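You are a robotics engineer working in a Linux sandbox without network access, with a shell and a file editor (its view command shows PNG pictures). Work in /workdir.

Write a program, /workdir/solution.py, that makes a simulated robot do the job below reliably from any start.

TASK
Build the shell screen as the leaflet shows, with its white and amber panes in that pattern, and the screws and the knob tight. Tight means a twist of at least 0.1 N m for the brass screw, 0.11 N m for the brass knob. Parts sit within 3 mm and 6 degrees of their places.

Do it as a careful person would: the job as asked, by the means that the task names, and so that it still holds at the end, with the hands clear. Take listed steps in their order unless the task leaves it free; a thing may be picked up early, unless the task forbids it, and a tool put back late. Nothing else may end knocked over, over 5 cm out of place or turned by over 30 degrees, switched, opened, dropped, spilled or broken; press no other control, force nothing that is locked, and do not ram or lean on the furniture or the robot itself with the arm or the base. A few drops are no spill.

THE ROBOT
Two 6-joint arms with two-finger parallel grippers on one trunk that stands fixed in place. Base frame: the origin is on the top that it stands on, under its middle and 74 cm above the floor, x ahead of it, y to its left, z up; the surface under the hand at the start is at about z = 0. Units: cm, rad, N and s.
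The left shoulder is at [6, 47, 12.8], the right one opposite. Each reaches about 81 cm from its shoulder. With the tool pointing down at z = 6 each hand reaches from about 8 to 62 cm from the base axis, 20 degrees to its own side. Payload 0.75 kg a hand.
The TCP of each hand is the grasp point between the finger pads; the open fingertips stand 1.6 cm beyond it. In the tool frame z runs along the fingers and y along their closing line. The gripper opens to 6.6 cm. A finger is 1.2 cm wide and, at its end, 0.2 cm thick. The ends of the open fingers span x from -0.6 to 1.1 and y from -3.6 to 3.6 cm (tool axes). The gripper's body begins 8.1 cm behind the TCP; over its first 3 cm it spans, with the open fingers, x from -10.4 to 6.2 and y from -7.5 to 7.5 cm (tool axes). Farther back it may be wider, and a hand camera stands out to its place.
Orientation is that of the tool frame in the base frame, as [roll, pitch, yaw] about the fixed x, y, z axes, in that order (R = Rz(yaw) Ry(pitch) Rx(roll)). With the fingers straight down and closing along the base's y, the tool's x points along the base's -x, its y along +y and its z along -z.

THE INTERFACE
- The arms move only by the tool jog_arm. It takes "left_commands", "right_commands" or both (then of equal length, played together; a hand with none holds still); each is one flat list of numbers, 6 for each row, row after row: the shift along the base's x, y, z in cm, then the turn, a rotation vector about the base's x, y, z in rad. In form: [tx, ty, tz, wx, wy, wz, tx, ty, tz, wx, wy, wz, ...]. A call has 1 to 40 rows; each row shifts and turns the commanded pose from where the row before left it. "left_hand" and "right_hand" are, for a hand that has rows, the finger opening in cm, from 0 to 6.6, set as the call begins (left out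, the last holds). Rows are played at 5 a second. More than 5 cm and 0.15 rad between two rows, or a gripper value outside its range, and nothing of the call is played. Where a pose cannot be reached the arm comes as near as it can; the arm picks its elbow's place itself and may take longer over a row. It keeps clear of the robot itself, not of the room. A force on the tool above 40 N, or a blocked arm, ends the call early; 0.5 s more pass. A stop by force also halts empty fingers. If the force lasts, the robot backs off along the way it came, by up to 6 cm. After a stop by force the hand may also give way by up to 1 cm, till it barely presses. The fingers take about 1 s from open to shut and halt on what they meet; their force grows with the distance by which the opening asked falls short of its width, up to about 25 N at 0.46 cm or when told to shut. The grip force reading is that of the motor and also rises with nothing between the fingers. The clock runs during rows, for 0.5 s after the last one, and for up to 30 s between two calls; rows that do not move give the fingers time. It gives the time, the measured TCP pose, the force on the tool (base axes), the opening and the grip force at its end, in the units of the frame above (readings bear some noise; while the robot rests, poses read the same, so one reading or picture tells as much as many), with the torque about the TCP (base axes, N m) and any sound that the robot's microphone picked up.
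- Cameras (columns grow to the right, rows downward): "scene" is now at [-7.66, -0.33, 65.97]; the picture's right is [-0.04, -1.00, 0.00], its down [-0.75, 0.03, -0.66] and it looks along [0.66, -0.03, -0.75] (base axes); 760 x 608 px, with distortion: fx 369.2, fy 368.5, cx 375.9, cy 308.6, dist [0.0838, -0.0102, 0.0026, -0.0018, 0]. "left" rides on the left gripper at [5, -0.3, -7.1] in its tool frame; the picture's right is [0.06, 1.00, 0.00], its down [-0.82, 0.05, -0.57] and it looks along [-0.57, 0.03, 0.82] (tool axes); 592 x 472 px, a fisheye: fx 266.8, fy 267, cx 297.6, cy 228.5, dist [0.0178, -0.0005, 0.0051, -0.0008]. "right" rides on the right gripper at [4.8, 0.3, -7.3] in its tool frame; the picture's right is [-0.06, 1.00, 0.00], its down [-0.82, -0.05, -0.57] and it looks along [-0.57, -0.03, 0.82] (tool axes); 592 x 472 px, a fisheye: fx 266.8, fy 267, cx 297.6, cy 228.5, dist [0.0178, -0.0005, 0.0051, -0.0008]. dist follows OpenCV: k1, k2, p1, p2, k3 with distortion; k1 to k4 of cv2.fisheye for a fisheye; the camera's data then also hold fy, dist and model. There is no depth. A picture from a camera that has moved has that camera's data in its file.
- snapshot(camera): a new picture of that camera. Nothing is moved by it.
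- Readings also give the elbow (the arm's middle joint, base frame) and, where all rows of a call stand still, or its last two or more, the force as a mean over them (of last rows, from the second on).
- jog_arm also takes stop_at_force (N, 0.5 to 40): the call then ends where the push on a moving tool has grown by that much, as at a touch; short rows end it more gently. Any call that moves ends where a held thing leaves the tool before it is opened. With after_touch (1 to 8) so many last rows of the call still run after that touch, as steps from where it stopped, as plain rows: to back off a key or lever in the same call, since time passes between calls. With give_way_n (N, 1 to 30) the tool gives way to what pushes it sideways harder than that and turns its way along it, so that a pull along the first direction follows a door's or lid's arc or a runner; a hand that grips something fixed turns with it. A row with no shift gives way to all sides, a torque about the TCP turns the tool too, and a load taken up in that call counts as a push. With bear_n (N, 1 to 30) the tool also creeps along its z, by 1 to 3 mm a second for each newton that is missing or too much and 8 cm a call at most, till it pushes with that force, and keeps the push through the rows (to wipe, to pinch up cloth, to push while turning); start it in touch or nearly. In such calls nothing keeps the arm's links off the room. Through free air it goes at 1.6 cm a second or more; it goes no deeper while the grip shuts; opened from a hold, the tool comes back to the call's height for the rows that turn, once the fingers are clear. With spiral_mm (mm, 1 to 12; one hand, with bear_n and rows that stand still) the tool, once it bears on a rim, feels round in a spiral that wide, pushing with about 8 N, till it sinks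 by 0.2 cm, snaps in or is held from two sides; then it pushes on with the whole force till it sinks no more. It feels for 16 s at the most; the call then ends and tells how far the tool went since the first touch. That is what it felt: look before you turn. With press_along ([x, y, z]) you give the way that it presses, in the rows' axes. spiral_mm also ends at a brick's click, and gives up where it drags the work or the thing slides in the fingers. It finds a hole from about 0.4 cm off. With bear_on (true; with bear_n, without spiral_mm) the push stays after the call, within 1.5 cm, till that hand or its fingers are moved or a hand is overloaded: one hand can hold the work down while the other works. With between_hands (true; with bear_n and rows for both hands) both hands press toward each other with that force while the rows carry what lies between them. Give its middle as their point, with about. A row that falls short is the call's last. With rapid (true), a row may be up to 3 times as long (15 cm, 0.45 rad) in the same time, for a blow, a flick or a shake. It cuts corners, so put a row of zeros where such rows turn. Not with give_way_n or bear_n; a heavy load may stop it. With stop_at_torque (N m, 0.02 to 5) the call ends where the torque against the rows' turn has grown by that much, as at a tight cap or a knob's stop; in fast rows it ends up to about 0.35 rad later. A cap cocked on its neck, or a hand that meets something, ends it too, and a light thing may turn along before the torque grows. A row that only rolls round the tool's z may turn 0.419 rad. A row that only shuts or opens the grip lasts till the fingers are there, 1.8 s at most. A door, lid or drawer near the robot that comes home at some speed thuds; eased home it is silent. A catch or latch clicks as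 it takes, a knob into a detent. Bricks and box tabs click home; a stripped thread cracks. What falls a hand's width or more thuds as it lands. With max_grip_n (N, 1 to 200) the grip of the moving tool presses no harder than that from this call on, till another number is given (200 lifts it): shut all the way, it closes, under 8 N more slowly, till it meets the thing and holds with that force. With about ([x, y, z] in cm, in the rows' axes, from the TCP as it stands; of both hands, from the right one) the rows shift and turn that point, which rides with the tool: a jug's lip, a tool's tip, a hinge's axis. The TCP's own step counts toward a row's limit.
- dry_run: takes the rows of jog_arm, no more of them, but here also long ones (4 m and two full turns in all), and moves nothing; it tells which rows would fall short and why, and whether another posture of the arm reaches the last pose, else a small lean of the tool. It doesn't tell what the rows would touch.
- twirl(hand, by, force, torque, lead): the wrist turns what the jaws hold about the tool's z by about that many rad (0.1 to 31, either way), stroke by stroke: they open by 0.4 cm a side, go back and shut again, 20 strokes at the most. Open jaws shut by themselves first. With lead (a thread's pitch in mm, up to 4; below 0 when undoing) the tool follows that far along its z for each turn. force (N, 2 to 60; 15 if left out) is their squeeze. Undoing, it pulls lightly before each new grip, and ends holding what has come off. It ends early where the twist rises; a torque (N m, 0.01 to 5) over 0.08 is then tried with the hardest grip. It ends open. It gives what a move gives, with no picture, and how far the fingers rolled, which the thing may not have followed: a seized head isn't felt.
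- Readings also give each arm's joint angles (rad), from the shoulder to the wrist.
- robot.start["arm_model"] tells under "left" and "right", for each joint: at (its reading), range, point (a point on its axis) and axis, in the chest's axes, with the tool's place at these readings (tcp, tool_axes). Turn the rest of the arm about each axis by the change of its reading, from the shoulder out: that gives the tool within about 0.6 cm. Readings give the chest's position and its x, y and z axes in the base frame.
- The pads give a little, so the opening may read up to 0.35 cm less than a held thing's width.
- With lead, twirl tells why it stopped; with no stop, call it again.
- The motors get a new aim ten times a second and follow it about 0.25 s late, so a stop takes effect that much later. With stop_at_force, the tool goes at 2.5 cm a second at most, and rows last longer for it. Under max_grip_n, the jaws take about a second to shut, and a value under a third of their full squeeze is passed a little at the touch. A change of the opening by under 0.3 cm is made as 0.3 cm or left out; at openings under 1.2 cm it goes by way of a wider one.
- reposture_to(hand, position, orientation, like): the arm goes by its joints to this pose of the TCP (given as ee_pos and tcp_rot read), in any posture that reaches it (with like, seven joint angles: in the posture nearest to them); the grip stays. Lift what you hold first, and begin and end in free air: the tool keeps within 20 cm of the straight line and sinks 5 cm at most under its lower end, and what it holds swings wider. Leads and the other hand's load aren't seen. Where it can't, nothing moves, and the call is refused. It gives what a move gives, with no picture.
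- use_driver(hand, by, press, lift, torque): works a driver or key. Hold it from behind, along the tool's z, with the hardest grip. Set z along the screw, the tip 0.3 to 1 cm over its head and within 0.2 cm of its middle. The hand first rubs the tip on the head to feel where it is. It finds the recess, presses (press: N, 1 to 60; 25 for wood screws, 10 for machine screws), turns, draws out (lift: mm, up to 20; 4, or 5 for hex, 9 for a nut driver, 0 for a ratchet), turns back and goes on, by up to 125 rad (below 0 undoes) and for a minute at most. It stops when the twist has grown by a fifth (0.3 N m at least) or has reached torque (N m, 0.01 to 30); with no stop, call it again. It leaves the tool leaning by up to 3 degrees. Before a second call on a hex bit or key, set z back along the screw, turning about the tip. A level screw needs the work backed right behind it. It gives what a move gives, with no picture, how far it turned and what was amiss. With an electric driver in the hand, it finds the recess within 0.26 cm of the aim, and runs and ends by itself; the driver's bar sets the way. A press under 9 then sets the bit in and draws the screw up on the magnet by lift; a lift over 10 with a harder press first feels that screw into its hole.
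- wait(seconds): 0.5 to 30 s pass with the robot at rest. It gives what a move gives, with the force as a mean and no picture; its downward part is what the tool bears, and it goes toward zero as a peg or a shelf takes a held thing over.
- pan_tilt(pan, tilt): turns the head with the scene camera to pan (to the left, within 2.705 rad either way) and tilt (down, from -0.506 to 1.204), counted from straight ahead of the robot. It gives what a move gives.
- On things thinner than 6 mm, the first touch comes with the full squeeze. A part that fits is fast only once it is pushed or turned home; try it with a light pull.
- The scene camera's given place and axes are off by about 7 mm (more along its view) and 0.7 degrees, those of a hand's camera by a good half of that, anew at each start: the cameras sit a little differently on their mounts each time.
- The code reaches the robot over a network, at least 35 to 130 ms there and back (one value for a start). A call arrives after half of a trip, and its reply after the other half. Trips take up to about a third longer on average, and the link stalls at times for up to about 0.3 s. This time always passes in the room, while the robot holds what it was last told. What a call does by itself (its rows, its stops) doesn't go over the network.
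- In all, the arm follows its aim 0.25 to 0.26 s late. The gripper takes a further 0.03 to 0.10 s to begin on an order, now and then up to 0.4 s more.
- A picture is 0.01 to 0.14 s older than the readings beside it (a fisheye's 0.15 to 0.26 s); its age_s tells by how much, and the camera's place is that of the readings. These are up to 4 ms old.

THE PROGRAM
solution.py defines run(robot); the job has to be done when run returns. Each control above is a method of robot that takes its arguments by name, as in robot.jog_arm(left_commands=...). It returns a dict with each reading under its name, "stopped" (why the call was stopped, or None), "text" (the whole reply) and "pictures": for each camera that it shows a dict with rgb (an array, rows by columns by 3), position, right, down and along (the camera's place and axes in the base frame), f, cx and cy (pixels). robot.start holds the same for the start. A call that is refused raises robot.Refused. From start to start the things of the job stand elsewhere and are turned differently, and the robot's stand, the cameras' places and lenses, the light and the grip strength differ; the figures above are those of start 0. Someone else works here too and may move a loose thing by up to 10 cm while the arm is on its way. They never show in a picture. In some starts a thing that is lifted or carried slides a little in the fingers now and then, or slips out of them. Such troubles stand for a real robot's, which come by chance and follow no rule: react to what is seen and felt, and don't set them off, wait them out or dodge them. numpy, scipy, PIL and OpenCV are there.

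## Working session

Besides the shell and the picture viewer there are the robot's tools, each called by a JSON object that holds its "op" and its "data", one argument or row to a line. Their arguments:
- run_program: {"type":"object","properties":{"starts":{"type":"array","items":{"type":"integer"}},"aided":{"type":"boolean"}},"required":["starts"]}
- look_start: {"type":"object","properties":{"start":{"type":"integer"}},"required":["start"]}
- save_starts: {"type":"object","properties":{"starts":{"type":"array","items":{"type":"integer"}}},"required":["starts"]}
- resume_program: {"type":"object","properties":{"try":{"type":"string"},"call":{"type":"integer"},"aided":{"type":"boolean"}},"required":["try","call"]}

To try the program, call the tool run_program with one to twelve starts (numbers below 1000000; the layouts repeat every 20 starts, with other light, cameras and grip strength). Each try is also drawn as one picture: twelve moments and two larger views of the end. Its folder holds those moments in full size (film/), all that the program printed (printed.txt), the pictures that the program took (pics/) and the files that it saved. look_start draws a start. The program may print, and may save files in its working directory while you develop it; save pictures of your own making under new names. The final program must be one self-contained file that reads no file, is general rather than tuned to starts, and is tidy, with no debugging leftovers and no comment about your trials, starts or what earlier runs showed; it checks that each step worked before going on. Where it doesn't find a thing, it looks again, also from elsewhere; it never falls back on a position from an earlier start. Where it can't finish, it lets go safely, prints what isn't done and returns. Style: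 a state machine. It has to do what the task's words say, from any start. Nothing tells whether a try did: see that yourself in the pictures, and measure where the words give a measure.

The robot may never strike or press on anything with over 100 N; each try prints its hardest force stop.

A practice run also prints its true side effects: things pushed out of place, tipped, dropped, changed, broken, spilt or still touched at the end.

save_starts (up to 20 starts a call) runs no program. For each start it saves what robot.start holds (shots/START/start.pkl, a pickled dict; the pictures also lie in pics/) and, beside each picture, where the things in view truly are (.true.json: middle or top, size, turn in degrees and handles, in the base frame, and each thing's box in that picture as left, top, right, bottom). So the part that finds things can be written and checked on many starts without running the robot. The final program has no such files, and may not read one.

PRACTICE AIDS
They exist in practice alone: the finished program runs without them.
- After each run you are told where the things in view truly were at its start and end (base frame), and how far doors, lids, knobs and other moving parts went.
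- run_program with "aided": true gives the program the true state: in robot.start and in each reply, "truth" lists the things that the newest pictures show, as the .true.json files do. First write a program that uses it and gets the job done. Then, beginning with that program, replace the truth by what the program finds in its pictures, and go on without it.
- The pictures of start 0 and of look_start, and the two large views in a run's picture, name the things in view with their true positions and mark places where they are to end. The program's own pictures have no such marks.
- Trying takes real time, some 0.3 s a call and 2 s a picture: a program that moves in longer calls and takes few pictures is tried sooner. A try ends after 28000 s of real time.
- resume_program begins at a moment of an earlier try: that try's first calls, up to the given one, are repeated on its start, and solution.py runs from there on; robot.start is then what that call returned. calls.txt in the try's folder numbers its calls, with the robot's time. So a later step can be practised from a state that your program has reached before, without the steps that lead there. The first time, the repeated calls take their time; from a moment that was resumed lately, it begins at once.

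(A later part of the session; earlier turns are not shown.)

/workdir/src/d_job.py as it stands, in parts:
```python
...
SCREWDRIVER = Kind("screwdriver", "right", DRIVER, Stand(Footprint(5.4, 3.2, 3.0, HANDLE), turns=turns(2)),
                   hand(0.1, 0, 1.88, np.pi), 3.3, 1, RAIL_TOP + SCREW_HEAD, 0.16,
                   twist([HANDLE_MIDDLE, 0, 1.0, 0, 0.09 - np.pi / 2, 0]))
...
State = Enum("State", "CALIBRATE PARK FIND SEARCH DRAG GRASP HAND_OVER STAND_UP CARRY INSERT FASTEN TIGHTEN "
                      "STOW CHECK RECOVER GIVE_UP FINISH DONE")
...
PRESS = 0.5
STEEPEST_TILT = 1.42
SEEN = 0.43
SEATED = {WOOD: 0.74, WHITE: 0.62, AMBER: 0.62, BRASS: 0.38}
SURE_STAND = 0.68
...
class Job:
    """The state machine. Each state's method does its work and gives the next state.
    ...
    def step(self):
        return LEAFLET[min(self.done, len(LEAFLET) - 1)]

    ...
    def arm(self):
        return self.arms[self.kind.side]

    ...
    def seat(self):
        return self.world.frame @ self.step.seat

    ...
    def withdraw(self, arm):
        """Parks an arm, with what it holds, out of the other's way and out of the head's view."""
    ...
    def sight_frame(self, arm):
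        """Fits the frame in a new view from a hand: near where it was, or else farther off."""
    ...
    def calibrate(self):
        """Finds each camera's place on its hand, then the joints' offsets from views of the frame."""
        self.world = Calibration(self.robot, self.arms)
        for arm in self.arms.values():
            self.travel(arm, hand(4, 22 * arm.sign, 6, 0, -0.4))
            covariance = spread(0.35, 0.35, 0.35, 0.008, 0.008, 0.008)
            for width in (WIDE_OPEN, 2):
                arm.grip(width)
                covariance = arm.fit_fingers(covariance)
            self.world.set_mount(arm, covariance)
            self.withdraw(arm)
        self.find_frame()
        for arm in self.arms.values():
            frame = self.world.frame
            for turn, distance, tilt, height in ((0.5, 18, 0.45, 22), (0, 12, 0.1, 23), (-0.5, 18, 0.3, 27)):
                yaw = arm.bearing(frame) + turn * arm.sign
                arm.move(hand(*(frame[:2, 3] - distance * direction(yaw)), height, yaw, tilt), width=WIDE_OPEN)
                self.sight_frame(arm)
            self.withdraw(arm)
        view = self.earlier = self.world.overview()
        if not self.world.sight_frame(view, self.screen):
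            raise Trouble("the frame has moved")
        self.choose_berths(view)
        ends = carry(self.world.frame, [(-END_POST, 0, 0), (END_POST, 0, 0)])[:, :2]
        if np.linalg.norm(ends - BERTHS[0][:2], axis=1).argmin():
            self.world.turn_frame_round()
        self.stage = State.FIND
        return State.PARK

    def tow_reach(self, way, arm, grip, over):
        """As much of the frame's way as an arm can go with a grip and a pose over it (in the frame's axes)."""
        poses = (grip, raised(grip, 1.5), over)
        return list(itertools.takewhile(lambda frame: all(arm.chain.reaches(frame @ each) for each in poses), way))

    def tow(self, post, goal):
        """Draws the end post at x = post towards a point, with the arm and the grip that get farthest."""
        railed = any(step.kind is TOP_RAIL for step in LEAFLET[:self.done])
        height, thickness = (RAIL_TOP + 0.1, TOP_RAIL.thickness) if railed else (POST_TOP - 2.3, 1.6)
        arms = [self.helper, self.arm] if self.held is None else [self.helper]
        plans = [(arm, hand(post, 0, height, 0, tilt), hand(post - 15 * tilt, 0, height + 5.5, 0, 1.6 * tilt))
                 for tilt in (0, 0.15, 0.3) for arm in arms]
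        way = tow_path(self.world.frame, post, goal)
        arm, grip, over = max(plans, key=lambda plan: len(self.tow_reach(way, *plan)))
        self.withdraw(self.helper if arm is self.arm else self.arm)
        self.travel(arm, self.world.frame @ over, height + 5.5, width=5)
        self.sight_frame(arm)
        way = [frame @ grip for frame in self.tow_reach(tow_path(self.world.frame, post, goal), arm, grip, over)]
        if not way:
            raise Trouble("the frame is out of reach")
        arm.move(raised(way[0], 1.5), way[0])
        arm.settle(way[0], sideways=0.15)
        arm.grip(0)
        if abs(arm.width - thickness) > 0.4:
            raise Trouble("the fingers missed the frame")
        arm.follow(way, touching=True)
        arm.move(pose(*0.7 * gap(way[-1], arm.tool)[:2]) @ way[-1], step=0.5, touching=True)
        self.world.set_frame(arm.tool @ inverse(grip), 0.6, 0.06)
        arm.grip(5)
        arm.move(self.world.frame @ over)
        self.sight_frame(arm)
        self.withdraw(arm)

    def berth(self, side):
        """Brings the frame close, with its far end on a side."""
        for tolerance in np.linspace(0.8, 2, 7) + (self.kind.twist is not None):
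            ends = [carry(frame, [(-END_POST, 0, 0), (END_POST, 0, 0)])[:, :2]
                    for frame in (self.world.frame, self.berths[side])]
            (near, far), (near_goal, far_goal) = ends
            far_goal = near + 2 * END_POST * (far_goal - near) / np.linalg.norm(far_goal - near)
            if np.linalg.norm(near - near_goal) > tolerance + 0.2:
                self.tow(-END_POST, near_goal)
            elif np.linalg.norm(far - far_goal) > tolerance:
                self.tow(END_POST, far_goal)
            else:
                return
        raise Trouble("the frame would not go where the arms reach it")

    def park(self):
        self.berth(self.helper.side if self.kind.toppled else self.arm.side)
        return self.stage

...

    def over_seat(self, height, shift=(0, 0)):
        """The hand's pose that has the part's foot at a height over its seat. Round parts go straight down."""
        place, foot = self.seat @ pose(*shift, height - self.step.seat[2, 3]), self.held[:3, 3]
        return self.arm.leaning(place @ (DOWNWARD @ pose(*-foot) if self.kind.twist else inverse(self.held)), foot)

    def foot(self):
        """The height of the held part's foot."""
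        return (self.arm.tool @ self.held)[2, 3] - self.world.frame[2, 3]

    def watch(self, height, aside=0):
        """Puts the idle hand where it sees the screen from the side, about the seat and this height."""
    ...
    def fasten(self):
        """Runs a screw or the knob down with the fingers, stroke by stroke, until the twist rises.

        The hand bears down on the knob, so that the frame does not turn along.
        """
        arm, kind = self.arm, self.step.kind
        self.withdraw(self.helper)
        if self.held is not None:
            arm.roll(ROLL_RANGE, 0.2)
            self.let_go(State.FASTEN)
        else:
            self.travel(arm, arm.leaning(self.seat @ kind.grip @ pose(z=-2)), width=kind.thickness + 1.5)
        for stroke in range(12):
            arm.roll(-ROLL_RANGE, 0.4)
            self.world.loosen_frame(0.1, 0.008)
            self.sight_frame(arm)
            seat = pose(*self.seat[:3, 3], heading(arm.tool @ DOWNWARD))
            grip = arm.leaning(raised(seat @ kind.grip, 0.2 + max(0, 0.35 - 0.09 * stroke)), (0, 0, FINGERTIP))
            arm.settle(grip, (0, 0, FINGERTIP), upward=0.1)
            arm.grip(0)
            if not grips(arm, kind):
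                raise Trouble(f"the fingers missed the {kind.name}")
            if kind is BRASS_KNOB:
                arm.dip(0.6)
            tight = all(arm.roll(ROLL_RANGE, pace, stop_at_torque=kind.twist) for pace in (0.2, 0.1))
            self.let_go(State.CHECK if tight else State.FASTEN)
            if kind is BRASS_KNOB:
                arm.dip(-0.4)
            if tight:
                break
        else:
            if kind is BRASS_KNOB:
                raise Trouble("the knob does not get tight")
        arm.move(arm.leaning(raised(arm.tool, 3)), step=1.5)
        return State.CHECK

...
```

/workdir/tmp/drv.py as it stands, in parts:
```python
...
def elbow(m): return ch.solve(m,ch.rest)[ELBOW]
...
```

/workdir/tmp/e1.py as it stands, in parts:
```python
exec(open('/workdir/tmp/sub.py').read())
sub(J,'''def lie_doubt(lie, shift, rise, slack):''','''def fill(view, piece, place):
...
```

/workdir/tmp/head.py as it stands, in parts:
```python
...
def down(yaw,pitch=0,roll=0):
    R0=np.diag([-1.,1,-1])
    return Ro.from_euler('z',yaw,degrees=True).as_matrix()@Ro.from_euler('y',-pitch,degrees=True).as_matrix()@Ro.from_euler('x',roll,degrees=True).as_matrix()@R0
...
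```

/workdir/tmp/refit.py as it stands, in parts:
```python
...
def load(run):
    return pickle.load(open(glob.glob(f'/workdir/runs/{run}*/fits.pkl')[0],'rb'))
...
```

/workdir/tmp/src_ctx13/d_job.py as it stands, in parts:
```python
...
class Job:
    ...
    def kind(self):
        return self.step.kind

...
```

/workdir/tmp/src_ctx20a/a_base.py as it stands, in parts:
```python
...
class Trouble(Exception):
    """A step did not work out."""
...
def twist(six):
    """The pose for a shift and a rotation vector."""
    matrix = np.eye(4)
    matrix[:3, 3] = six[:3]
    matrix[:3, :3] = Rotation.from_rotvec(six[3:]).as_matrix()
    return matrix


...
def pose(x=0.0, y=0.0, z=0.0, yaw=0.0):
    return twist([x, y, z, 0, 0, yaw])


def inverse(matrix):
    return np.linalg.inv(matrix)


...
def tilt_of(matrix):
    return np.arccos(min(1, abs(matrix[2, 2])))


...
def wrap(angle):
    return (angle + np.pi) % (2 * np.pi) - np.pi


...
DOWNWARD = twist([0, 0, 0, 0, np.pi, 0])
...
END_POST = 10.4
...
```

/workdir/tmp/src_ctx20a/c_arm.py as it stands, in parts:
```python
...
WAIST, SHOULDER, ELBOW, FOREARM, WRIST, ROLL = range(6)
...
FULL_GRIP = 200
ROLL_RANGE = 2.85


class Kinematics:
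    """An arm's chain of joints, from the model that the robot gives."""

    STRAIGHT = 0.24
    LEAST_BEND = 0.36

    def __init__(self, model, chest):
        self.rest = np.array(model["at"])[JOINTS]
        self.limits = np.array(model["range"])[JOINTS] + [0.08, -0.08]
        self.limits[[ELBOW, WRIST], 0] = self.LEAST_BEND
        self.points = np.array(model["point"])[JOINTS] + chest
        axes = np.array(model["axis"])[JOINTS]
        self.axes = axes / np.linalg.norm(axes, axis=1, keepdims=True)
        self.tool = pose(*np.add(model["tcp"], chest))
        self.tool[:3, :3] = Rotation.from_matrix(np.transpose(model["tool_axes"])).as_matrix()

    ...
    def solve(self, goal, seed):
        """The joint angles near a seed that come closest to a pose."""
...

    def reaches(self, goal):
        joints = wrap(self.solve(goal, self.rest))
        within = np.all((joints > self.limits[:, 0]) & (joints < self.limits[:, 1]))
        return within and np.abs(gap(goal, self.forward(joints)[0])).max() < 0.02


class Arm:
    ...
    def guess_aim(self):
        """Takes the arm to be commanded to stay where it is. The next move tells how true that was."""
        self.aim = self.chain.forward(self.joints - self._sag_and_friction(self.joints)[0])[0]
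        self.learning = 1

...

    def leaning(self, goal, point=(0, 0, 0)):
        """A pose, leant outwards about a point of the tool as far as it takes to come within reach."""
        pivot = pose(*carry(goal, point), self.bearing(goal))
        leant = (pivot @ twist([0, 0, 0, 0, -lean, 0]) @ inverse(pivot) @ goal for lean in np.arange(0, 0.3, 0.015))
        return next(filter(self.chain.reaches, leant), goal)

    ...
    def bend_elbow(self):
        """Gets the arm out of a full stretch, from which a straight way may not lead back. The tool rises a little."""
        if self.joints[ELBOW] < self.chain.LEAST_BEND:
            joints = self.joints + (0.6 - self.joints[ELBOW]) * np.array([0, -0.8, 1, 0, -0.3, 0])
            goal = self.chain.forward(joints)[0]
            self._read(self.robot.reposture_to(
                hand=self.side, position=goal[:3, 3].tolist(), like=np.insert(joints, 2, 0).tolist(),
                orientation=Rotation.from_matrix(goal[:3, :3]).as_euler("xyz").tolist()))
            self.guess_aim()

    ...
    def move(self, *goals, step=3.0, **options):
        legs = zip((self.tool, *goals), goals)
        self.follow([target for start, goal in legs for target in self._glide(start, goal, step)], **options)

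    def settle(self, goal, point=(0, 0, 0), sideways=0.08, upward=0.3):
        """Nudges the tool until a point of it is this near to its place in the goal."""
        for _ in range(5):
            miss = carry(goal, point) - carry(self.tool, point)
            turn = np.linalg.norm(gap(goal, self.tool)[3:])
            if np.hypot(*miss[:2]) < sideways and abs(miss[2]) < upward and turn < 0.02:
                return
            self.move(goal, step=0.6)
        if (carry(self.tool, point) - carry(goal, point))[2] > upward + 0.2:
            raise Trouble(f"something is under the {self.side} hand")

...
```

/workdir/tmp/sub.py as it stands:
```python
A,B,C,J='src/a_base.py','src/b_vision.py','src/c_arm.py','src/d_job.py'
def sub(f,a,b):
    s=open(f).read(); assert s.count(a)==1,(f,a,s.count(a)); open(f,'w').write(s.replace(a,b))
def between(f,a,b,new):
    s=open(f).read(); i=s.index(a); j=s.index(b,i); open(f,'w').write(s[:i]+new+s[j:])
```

```bash
cd /workdir && cat > tmp/e2.py <<'EOF'
exec(open('/workdir/tmp/sub.py').read())
sub(C,'''ROLL_RANGE = 2.85
''','''ROLL_RANGE = 2.85
LEAST_BEND = 0.36
''')
sub(C,'''    STRAIGHT = 0.24
    LEAST_BEND = 0.36
''','''    STRAIGHT = 0.24
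''')
sub(C,'''self.limits[[ELBOW, WRIST], 0] = self.LEAST_BEND''','''self.limits[WRIST, 0] = LEAST_BEND''')
sub(C,'''    def reaches(self, goal):
        joints = wrap(self.solve(goal, self.rest))
        within = np.all((joints > self.limits[:, 0]) & (joints < self.limits[:, 1]))
''','''    def reaches(self, goal, bend=LEAST_BEND):
        """Whether the arm gets to a pose with at least this much bend in its elbow."""
        joints = wrap(self.solve(goal, self.rest))
        within = np.all((joints > self.limits[:, 0]) & (joints < self.limits[:, 1])) and joints[ELBOW] > bend
''')
sub(C,'''    def leaning(self, goal, point=(0, 0, 0)):''','''    def leaning(self, goal, point=(0, 0, 0), bend=LEAST_BEND):''')
sub(C,'''        return next(filter(self.chain.reaches, leant), goal)''','''        return next((each for each in leant if self.chain.reaches(each, bend)), goal)''')
sub(C,'''self.joints[ELBOW] < self.chain.LEAST_BEND''','''self.joints[ELBOW] < LEAST_BEND''')
sub(J,'''STEEPEST_TILT = 1.42
''','''STEEPEST_TILT = 1.42
DRIVING_BEND = 0.66
''')
between(J,'''    def over_seat(self''','''    def foot(self):''','''    def over_seat(self, height, shift=(0, 0)):
        """The hand's pose that has the part's foot at a height over its seat. Round parts go straight down.

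        To turn the screwdriver about its tip, the arm has to stay well short of a full stretch.
        """
        place, foot = self.seat @ pose(*shift, height - self.step.seat[2, 3]), self.held[:3, 3]
        goal = place @ (DOWNWARD @ pose(*-foot) if self.kind.twist else inverse(self.held))
        return self.arm.leaning(goal, foot, DRIVING_BEND if self.step.kind is SCREWDRIVER else LEAST_BEND)

''')
sub(J,'''            if tight:
                break
        else:
            raise Trouble("the screw does not get tight")''','''            if tight:
                break
            self.arm.guess_aim()
            self.arm.move(self.over_seat(self.kind.entry + 2))
        else:
            raise Trouble("the screw does not get tight")''')
sub(J,'''        """Draws the end post at x = post towards a point, with the arm and the grip that get farthest."""
''','''        """Draws the end post at x = post towards a point, with the arm and the grip that get farthest.

        Tells whether a free hand could reach it.
        """
''')
sub(J,'''        arm, grip, over = max(plans, key=lambda plan: len(self.tow_reach(way, *plan)))
''','''        arm, grip, over = max(plans, key=lambda plan: len(self.tow_reach(way, *plan)))
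        if len(self.tow_reach(way, arm, grip, over)) < 2:
            return False
''')
sub(J,'''        self.sight_frame(arm)
        self.withdraw(arm)

    def berth(self, side):
        """Brings the frame close, with its far end on a side."""''','''        self.sight_frame(arm)
        self.withdraw(arm)
        return True

    def berth(self, side):
        """Brings the frame close, with its far end on a side, as far as the free hands can."""''')
sub(J,'''            if np.linalg.norm(near - near_goal) > tolerance + 0.2:
                self.tow(-END_POST, near_goal)
            elif np.linalg.norm(far - far_goal) > tolerance:
                self.tow(END_POST, far_goal)
            else:
                return
''','''            if np.linalg.norm(near - near_goal) > tolerance + 0.2 and self.tow(-END_POST, near_goal):
                continue
            if not (np.linalg.norm(far - far_goal) > tolerance and self.tow(END_POST, far_goal)):
                return
''')
EOF
python3 tmp/e2.py; grep -n LEAST_BEND src/*.py; sed -n 895,985p runs/063_start58/printed.txt | cut -c1-200
```

```text
src/c_arm.py:10:LEAST_BEND = 0.36
src/c_arm.py:21:        self.limits[WRIST, 0] = LEAST_BEND
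src/c_arm.py:53:    def reaches(self, goal, bend=LEAST_BEND):
src/c_arm.py:97:    def leaning(self, goal, point=(0, 0, 0), bend=LEAST_BEND):
src/c_arm.py:157:        if self.joints[ELBOW] < LEAST_BEND:
src/d_job.py:807:        return self.arm.leaning(goal, foot, DRIVING_BEND if self.step.kind is SCREWDRIVER else LEAST_BEND)
   #605 fit 34 score 0.70 at (23.95,-3.78,-0.01|0.0,-0.0,-14.1) moved [0.19 -0.12 -0.00|0.0 -0.0 -0.6] sd [0.03 0.01 0.03|0.1 0.1 0.1]
   #606 right -> (34.10,-6.41,19.62|0.0,-0.0,-144.7) err [-0.06 0.05 0.07|0.1 -0.1 -0.0] F [-1.5, -1.3, -2.1] w 2.57 
   #607 grip (0,) w 0.95 force 30.4
   #608 roll (2.85, 0.2) {'stop_at_torque': 0.05} -> False at 2.85 Tz 0.052 (33.94,-6.29,19.91|0.2,0.3,-111.1) w 0.95 
   #609 grip (2.58,) w 2.55 force 0.1
   #610 roll (-2.85, 0.4) {} -> False at -2.85 Tz 0.021 (34.14,-6.46,20.08|-0.1,0.4,-144.7) w 2.55 []
   #611 fit 34 score 0.72 at (24.05,-3.83,-0.03|0.0,-0.0,-14.1) moved [0.15 -0.02 -0.02|-0.0 -0.1 -0.1] sd [0.03 0.01 0.03|0.1 0.1 0.1]
   #612 right -> (34.19,-6.46,19.53|0.0,-0.0,-144.8) err [-0.00 0.06 0.45|0.4 -0.3 0.1] F [-2.6, -2.6, -0.7] w 2.55 
   #613 right -> (34.19,-6.46,19.53|0.0,-0.0,-144.8) err [0.20 0.01 0.07|0.1 -0.0 0.0] F [1.8, 2.2, 0.2] w 2.55 
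   #614 right -> (34.19,-6.46,19.53|0.0,-0.0,-144.8) err [0.04 0.00 -0.08|0.2 0.0 0.0] F [1.8, 3.0, 1.6] w 2.55 
   #615 grip (0,) w 0.95 force 30.5
   #616 roll (2.85, 0.2) {'stop_at_torque': 0.05} -> False at 2.85 Tz 0.025 (33.95,-6.51,19.68|0.2,-0.2,-111.0) w 0.95 
   #617 grip (2.58,) w 2.55 force 0.1
   #618 roll (-2.85, 0.4) {} -> False at -2.84 Tz -0.030 (34.18,-6.56,20.06|-0.4,0.4,-145.2) w 2.55 []
   #619 fit 34 score 0.68 at (24.13,-3.96,-0.01|0.0,0.0,-14.5) moved [0.16 -0.11 0.00|0.0 0.0 -0.4] sd [0.03 0.01 0.03|0.1 0.1 0.1]
   #620 right -> (34.29,-6.66,19.45|0.0,-0.0,-145.3) err [-0.15 0.02 0.07|0.2 0.1 0.1] F [-4.5, -5.2, -4.0] w 2.55 
   #621 right -> (34.29,-6.66,19.45|0.0,-0.0,-145.3) err [-0.01 -0.11 -0.07|-0.2 0.1 -0.1] F [2.3, 2.2, 0.6] w 2.55 
   #622 right -> (34.29,-6.66,19.45|0.0,-0.0,-145.3) err [-0.07 0.06 0.05|0.1 -0.1 -0.1] F [6.5, 10.1, 5.6] w 2.55 
   #623 right -> (34.29,-6.66,19.45|0.0,-0.0,-145.3) err [-0.07 0.04 -0.05|0.1 -0.0 -0.1] F [-1.5, 0.4, -1.8] w 2.55 
   #624 right -> (34.29,-6.66,19.45|0.0,-0.0,-145.3) err [-0.02 -0.05 0.44|0.1 -0.0 -0.1] F [-3.5, -2.6, -0.5] w 2.55 
FASTEN: something is under the right hand
== #624 t=1327 RECOVER step 13 screw frame (24.12,-3.96,-0.01|0.0,0.0,-14.5)
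   #625 grip (6.6,) w 6.6 force 0.1
   #626 grip (4.05,) w 4.05 force 0.0
   #627 right -> (22.00,-31.00,26.00|0.0,-0.0,34.4) err [-0.03 0.04 -0.19|0.7 -0.6 0.2] F [-0.7, -0.1, -2.3] w 4.05 
== #628 t=1339 PARK step 13 screw frame (24.07,-4.07,0.00|-0.0,0.0,-14.9)
== #628 t=1339 FASTEN step 13 screw frame (24.07,-4.07,0.00|-0.0,0.0,-14.9)
   #629 right -> (34.39,-6.82,21.27|-0.0,0.0,-14.9) err [0.12 -0.15 0.22|0.6 0.0 -0.0] F [-4.4, -7.3, -4.9] w 2.55 
   #630 roll (-2.85, 0.4) {} -> False at -2.84 Tz -0.041 (34.48,-6.75,21.01|-0.4,0.8,-145.6) w 2.55 []
   #631 fit 34 score 0.73 at (24.14,-3.95,-0.00|0.1,0.1,-14.5) moved [0.04 0.14 -0.00|0.1 0.1 0.5] sd [0.03 0.01 0.03|0.1 0.1 0.1]
   #632 right -> (34.33,-6.71,19.81|-0.0,-0.0,-145.7) err [0.10 0.07 -0.43|0.4 -0.3 0.1] F [0.9, 0.8, -1.7] w 2.55 
   #633 right -> (34.33,-6.71,19.81|-0.0,-0.0,-145.7) err [-0.02 0.05 -0.27|0.4 -0.1 0.0] F [-4.8, -6.4, -5.4] w 2.55 
   #634 right -> (34.33,-6.71,19.81|-0.0,-0.0,-145.7) err [0.07 0.12 0.17|0.6 -0.2 -0.0] F [3.6, 5.9, 2.5] w 2.55 
   #635 right -> (34.33,-6.71,19.81|-0.0,-0.0,-145.7) err [-0.02 -0.07 -0.20|-0.1 0.1 0.0] F [1.6, 1.8, -1.4] w 2.55 
   #636 right -> (34.33,-6.71,19.81|-0.0,-0.0,-145.7) err [-0.05 -0.13 -0.02|-0.2 0.2 0.0] F [0.0, -0.4, -0.9] w 2.55 
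   #637 grip (0,) w 0.9 force 29.4
   #638 jog_arm STOP stopped in row 21 (right hand): the held thing left the tool; the commanded pose is now the measured one 
   #638 roll (2.85, 0.2) {'stop_at_torque': 0.05} -> False at 1.07 Tz -0.019 (34.26,-6.80,20.00|0.1,-0.0,-9.7) w 0.0 
   #639 grip (2.58,) w 2.6 force 0.1
   #640 roll (-2.85, 0.4) {} -> False at -2.85 Tz -0.071 (34.22,-6.77,19.42|-0.5,0.2,-145.3) w 2.6 []
   #641 fit 34 score 0.76 at (24.24,-4.17,0.02|-0.0,0.1,-14.9) moved [0.11 -0.14 0.02|-0.0 0.0 -0.4] sd [0.03 0.01 0.03|0.1 0.1 0.1]
   #642 right -> (34.39,-6.94,19.73|-0.0,-0.0,-145.4) err [-0.00 0.16 -0.36|0.8 -0.1 0.1] F [8.1, 12.2, 10.3] w 2.6 
   #643 right -> (34.39,-6.94,19.73|-0.0,-0.0,-145.4) err [0.03 -0.11 0.16|0.2 -0.0 0.1] F [4.3, 7.0, 2.3] w 2.6 
   #644 right -> (34.39,-6.94,19.73|-0.0,-0.0,-145.4) err [0.04 -0.11 0.18|0.2 -0.2 0.3] F [5.7, 6.5, 3.6] w 2.6 
   #645 right -> (34.39,-6.94,19.73|-0.0,-0.0,-145.4) err [0.06 -0.05 0.28|0.3 -0.2 0.3] F [6.5, 8.5, 4.5] w 2.6 
   #646 right -> (34.39,-6.94,19.73|-0.0,-0.0,-145.4) err [0.02 -0.01 0.49|0.3 -0.2 0.3] F [-7.1, -9.0, -5.4] w 2.6 
FASTEN: something is under the right hand
== #646 t=1380 RECOVER step 13 screw frame (24.24,-4.16,0.00|-0.0,0.0,-14.9)
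   #647 grip (6.6,) w 6.6 force 0.1
   #648 grip (4.1,) w 4.09 force 0.1
   #649 right -> (22.00,-31.00,26.00|0.0,-0.0,34.4) err [0.05 -0.03 -0.39|0.8 -0.7 0.0] F [4.3, 2.8, 5.1] w 4.09 
== #650 t=1393 PARK step 13 screw frame (24.16,-4.22,0.00|-0.0,-0.0,-15.4)
== #650 t=1393 FASTEN step 13 screw frame (24.16,-4.22,0.00|-0.0,-0.0,-15.4)
   #651 right -> (34.46,-7.05,21.27|-0.0,-0.0,-15.4) err [-0.18 -0.12 0.27|0.7 -0.0 -0.1] F [6.4, 9.5, 4.9] w 2.6 
   #652 roll (-2.85, 0.4) {} -> False at -2.85 Tz -0.008 (34.26,-7.03,20.88|-0.6,0.4,-145.6) w 2.6 []
   #653 fit 34 score 0.74 at (24.26,-4.16,-0.01|-0.0,0.0,-14.9) moved [0.08 0.09 -0.01|0.0 0.0 0.5] sd [0.03 0.01 0.03|0.1 0.1 0.1]
   #654 right -> (34.40,-6.95,19.81|0.0,-0.0,-145.7) err [-0.12 -0.00 -0.43|0.5 0.0 0.1] F [4.4, 6.8, 1.5] w 2.6 
   #655 right -> (34.40,-6.95,19.81|0.0,-0.0,-145.7) err [-0.06 -0.07 0.02|0.4 -0.2 0.1] F [2.5, 3.4, 0.3] w 2.6 
   #656 right -> (34.40,-6.95,19.81|0.0,-0.0,-145.7) err [-0.02 0.05 0.38|0.6 -0.3 0.0] F [-1.6, -3.5, -1.0] w 2.6 
   #657 right -> (34.40,-6.95,19.81|0.0,-0.0,-145.7) err [0.05 0.01 0.08|0.2 -0.2 -0.0] F [-2.2, -3.3, -2.6] w 2.6 
   #658 grip (0,) w 0.0 force 23.4
FASTEN: the fingers missed the screw
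== #658 t=1411 RECOVER step 13 screw frame (24.26,-4.17,-0.00|-0.0,0.0,-15.0)
   #659 grip (6.6,) w 6.6 force 0.1
   #660 grip (1.5,) w 1.5 force 0.1
   #661 right -> (22.00,-31.00,26.00|0.0,-0.0,34.4) err [-0.10 -0.17 -0.15|0.8 -0.6 -0.0] F [0.7, -1.1, -1.2] w 1.5 
== #662 t=1423 PARK step 13 screw frame (24.19,-4.21,-0.00|-0.0,0.0,-15.4)
== #662 t=1423 FASTEN step 13 screw frame (24.19,-4.21,-0.00|-0.0,0.0,-15.4)
   #663 right -> (34.49,-7.04,21.27|-0.0,0.0,-15.4) err [0.19 0.11 0.22|0.9 -0.1 -0.3] F [5.4, 7.9, 4.3] w 2.6 
   #664 roll (-2.85, 0.4) {} -> False at -2.85 Tz 0.011 (34.60,-6.81,20.76|-0.6,0.5,-145.8) w 2.6 []
   #665 fit 34 score 0.76 at (24.23,-4.16,-0.00|0.0,0.0,-15.0) moved [0.03 0.05 -0.00|0.0 0.0 0.5] sd [0.02 0.01 0.03|0.1 0.1 0.1]
   #666 right -> (34.39,-6.97,19.82|0.0,-0.0,-145.9) err [0.08 -0.01 -0.09|0.9 -0.3 0.1] F [-4.2, -7.3, -5.4] w 2.6 
   #667 right -> (34.39,-6.97,19.82|0.0,-0.0,-145.9) err [-0.01 0.07 -0.02|0.2 -0.2 -0.4] F [-6.0, -8.5, -4.9] w 2.6 
   #668 grip (0,) w 0.92 force 30.1
   #669 jog_arm STOP stopped in row 14 (right hand): the held thing left the tool; the commanded pose is now the measured one 
   #669 roll (2.85, 0.2) {'stop_at_torque': 0.05} -> False at -0.31 Tz 0.002 (34.41,-6.96,19.89|-0.4,-0.5,69.0) w 0.0 
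   #670 grip (2.58,) w 2.6 force 0.1
   #671 roll (-2.85, 0.4) {} -> False at -2.85 Tz -0.007 (34.43,-6.78,19.40|0.1,1.5,-145.2) w 2.6 []
   #672 fit 34 score 0.76 at (24.30,-4.20,-0.01|-0.0,0.0,-14.9) moved [0.06 -0.01 -0.01|-0.0 0.0 0.1] sd [0.03 0.01 0.03|0.1 0.1 0.1]
   #673 right -> (34.44,-6.97,19.72|0.0,-0.0,-145.3) err [-0.06 -0.01 -0.17|0.6 -0.7 0.0] F [-6.0, -7.4, -6.0] w 2.6 
   #674 right -> (34.44,-6.97,19.72|0.0,-0.0,-145.3) err [-0.01 0.03 0.23|0.3 -0.1 -0.0] F [-7.6, -9.9, -6.6] w 2.6 
   #675 right -> (34.44,-6.97,19.72|0.0,-0.0,-145.3) err [0.02 0.17 -0.28|-0.0 -0.0 0.1] F [2.9, 1.7, 0.2] w 2.6 
   #676 right -> (34.44,-6.97,19.72|0.0,-0.0,-145.3) err [-0.02 0.11 -0.10|0.2 -0.2 -0.2] F [1.8, 2.3, 0.1] w 2.6 
   #677 right -> (34.44,-6.97,19.72|0.0,-0.0,-145.3) err [-0.03 -0.05 -0.04|-0.0 -0.0 -0.3] F [6.1, 8.0, 4.2] w 2.6 
   #678 grip (0,) w 0.95 force 29.7
   #679 jog_arm STOP stopped in row 27 (right hand): the torque grew by the amount asked; the commanded pose is now the measured on 
   #679 roll (2.85, 0.2) {'stop_at_torque': 0.05} -> True at 2.03 Tz -0.108 (34.42,-6.97,19.65|0.3,-0.2,-64.8) w 0.9 
   #680 jog_arm STOP stopped in row 3 (right hand): the torque grew by the amount asked; the commanded pose is now the measured one 
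   #680 roll (2.85, 0.1) {'stop_at_torque': 0.05} -> True at 2.09 Tz -0.037 (34.41,-6.97,19.65|0.3,-0.2,-68.6) w 0.92 
   #681 grip (2.58,) w 2.62 force 0.2
   #682 right -> (34.41,-6.96,22.65|0.3,-0.3,-68.2) err [-0.05 -0.10 -0.16|-0.3 0.3 -0.0] F [-6.1, -8.5, -6.1] w 2.62 
```

```bash
cd /workdir && cat > tmp/e3.py <<'EOF'
exec(open('/workdir/tmp/sub.py').read())
sub(C,'''        """Nudges the tool until a point of it is this near to its place in the goal."""
        for _ in range(5):
''','''        """Nudges the tool until a point of it is this near to its place in the goal, or nearly if the joints stick."""
        for slack in np.linspace(1, 2.25, 6):
''')
sub(C,'''if np.hypot(*miss[:2]) < sideways and abs(miss[2]) < upward and turn < 0.02:''','''if np.hypot(*miss[:2]) < slack * sideways and abs(miss[2]) < slack * upward and turn < 0.02:''')
sub(J,'''        arm, kind = self.arm, self.step.kind
        self.withdraw(self.helper)
        if self.held is not None:''','''        arm, kind = self.arm, self.step.kind
        proud = 0.1 if self.held is None else 0.35
        self.withdraw(self.helper)
        if self.held is not None:''')
sub(J,'''max(0, 0.35 - 0.09 * stroke)''','''max(0, proud - 0.09 * stroke)''')
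EOF
python3 tmp/e3.py; awk 'length>120{print FILENAME": "FNR}' src/[abcd]_*.py; diff -r tmp/src_ctx20a src | grep -v "^Only" | head -170; cat > tmp/t_berth.py <<'EOF'
import pickle,types,numpy as np
exec('\n'.join(open('src/'+f).read() for f in ['a_base.py','b_vision.py','c_arm.py','d_job.py']))
st=pickle.load(open('shots/0/start.pkl','rb'))
j=Job(types.SimpleNamespace(start=st,Refused=Exception))
j.done=15; j.kind=SCREWDRIVER; j.held=pose(0.2,0.2,6.77)@twist([0,0,0,np.pi,0,0])
j.berths={'right':pose(12.8,0,0,-0.2)@pose(END_POST)}
j.world.frame=pose(22.96,-4.0,0,np.radians(-17.5)); j.stage=State.STAND_UP
print(j.park())
for fr in (pose(22.9,-2.77,0,np.radians(-11.4)),pose(22.8,-3,0,-0.28)):
    j.world.frame=fr
    for h in (0,0.5,1.6,2):
        g=j.over_seat(j.kind.entry+h); print(h,round(tilt_of(g),3),round(j.arm.chain.solve(g,j.arm.chain.rest)[ELBOW],2),(g@j.held)[:3,3].round(2))
EOF
python3 tmp/t_berth.py
```

```text
diff -r tmp/src_ctx20a/c_arm.py src/c_arm.py
9a10
> LEAST_BEND = 0.36
16d16
<     LEAST_BEND = 0.36
21c21
<         self.limits[[ELBOW, WRIST], 0] = self.LEAST_BEND
---
>         self.limits[WRIST, 0] = LEAST_BEND
53c53,54
<     def reaches(self, goal):
---
>     def reaches(self, goal, bend=LEAST_BEND):
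>         """Whether the arm gets to a pose with at least this much bend in its elbow."""
55c56
<         within = np.all((joints > self.limits[:, 0]) & (joints < self.limits[:, 1]))
---
>         within = np.all((joints > self.limits[:, 0]) & (joints < self.limits[:, 1])) and joints[ELBOW] > bend
96c97
<     def leaning(self, goal, point=(0, 0, 0)):
---
>     def leaning(self, goal, point=(0, 0, 0), bend=LEAST_BEND):
100c101
<         return next(filter(self.chain.reaches, leant), goal)
---
>         return next((each for each in leant if self.chain.reaches(each, bend)), goal)
156c157
<         if self.joints[ELBOW] < self.chain.LEAST_BEND:
---
>         if self.joints[ELBOW] < LEAST_BEND:
205,206c206,207
<         """Nudges the tool until a point of it is this near to its place in the goal."""
<         for _ in range(5):
---
>         """Nudges the tool until a point of it is this near to its place in the goal, or nearly if the joints stick."""
>         for slack in np.linspace(1, 2.25, 6):
209c210
<             if np.hypot(*miss[:2]) < sideways and abs(miss[2]) < upward and turn < 0.02:
---
>             if np.hypot(*miss[:2]) < slack * sideways and abs(miss[2]) < slack * upward and turn < 0.02:
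diff -r tmp/src_ctx20a/d_job.py src/d_job.py
117a118
> DRIVING_BEND = 0.66
118a120
> SEATED = {WOOD: 0.74, WHITE: 0.62, AMBER: 0.62, BRASS: 0.38}
172a175,183
> def fill(view, piece, place):
>     """How much of an upright piece's middle has its colour in a view, from 0 to 1."""
>     corners, material = piece
>     (_, _, foot), (half, _, top) = corners.min(0), corners.max(0)
>     points = itertools.product(np.linspace(-0.6, 0.6, 7) * half, [0], foot + np.linspace(0.25, 0.8, 7) * (top - foot))
>     pixels = view.project(carry(place, list(points)))
>     return likeness(sample(view.rgb, pixels), material) @ view.shows(pixels) / max(1, view.shows(pixels).sum())
> 
> 
368c379,382
<         """Draws the end post at x = post towards a point, with the arm and the grip that get farthest."""
---
>         """Draws the end post at x = post towards a point, with the arm and the grip that get farthest.
> 
>         Tells whether a free hand could reach it.
>         """
375a390,391
>         if len(self.tow_reach(way, arm, grip, over)) < 2:
>             return False
393a410
>         return True
396c413
<         """Brings the frame close, with its far end on a side."""
---
>         """Brings the frame close, with its far end on a side, as far as the free hands can."""
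402,406c419,421
<             if np.linalg.norm(near - near_goal) > tolerance + 0.2:
<                 self.tow(-END_POST, near_goal)
<             elif np.linalg.norm(far - far_goal) > tolerance:
<                 self.tow(END_POST, far_goal)
<             else:
---
>             if np.linalg.norm(near - near_goal) > tolerance + 0.2 and self.tow(-END_POST, near_goal):
>                 continue
>             if not (np.linalg.norm(far - far_goal) > tolerance and self.tow(END_POST, far_goal)):
516a532,538
>     def is_built_in(self, lie, place):
>         """Whether a part that was found is one of those that the screen already has."""
>         middle = lie.pieces[0][0].mean(0)
>         found = carry(inverse(self.world.frame) @ place @ lie.lying, middle)
>         return any(np.linalg.norm(carry(step.seat, middle) - found) < 1.5
>                    for step in LEAFLET[:self.done] if step.kind.name == lie.name)
> 
576c598
<         if best < 0.8:
---
>         if best < 0.8 or self.is_built_in(lie, place):
779c801,804
<         """The hand's pose that has the part's foot at a height over its seat. Round parts go straight down."""
---
>         """The hand's pose that has the part's foot at a height over its seat. Round parts go straight down.
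> 
>         To turn the screwdriver about its tip, the arm has to stay well short of a full stretch.
>         """
781c806,807
<         return self.arm.leaning(place @ (DOWNWARD @ pose(*-foot) if self.kind.twist else inverse(self.held)), foot)
---
>         goal = place @ (DOWNWARD @ pose(*-foot) if self.kind.twist else inverse(self.held))
>         return self.arm.leaning(goal, foot, DRIVING_BEND if self.step.kind is SCREWDRIVER else LEAST_BEND)
864a891
>         proud = 0.1 if self.held is None else 0.35
876c903
<             grip = arm.leaning(raised(seat @ kind.grip, 0.2 + max(0, 0.35 - 0.09 * stroke)), (0, 0, FINGERTIP))
---
>             grip = arm.leaning(raised(seat @ kind.grip, 0.2 + max(0, proud - 0.09 * stroke)), (0, 0, FINGERTIP))
896c923,926
<         """Fits the part in its seat: a round one from above, others from the side."""
---
>         """Tells whether the part is in its seat, and how far above it.
> 
>         A round part is seen from above. Others are seen from the side, where their colour counts as well.
>         """
904,906c934,939
<         view = self.sight_frame(eye)
<         return fit(view, Shape(kind.pieces), self.seat, spread(0.1, 0.05, 0.4, 0.01, 0.02, 0.01),
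<                    [(self.screen, self.world.frame)])
---
>         view, body = self.sight_frame(eye), kind.pieces[0]
>         place, _, score = fit(view, Shape(kind.pieces), self.seat, spread(0.1, 0.05, 0.4, 0.01, 0.02, 0.01),
>                               [(self.screen, self.world.frame)])
>         if not kind.twist:
>             score = (score + fill(view, body, self.seat)) / 2
>         return score > SEATED[body[1]], gap(place, self.seat)[2]
911,915c944,947
<         for found in map(self.inspect, (0, 1, -1)):
<             if found.score > (0.38 if kind.twist else 0.53):
<                 seen = True
<                 if gap(found.pose, self.seat)[2] < 0.3:
<                     break
---
>         for there, height in map(self.inspect, (0, 1, -1)):
>             seen |= there
>             if there and height < 0.3:
>                 break
975a1008,1009
>             self.arm.guess_aim()
>             self.arm.move(self.over_seat(self.kind.entry + 2))
State.STAND_UP
0 0.045 0.69 [33.27 -4.86 18.3 ]
0.5 0.06 0.7 [33.27 -4.86 18.8 ]
1.6 0.075 0.66 [33.27 -4.86 19.9 ]
2 0.09 0.68 [33.27 -4.86 20.3 ]
0 0.0 0.67 [32.97 -5.92 18.3 ]
0.5 0.015 0.68 [32.97 -5.92 18.8 ]
1.6 0.045 0.68 [32.97 -5.92 19.9 ]
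2 0.06 0.7 [32.97 -5.92 20.3 ]
```

```bash
cd /workdir && cp -r src tmp/src_ctx20b && ./build.py
```

```text
(no output)
```

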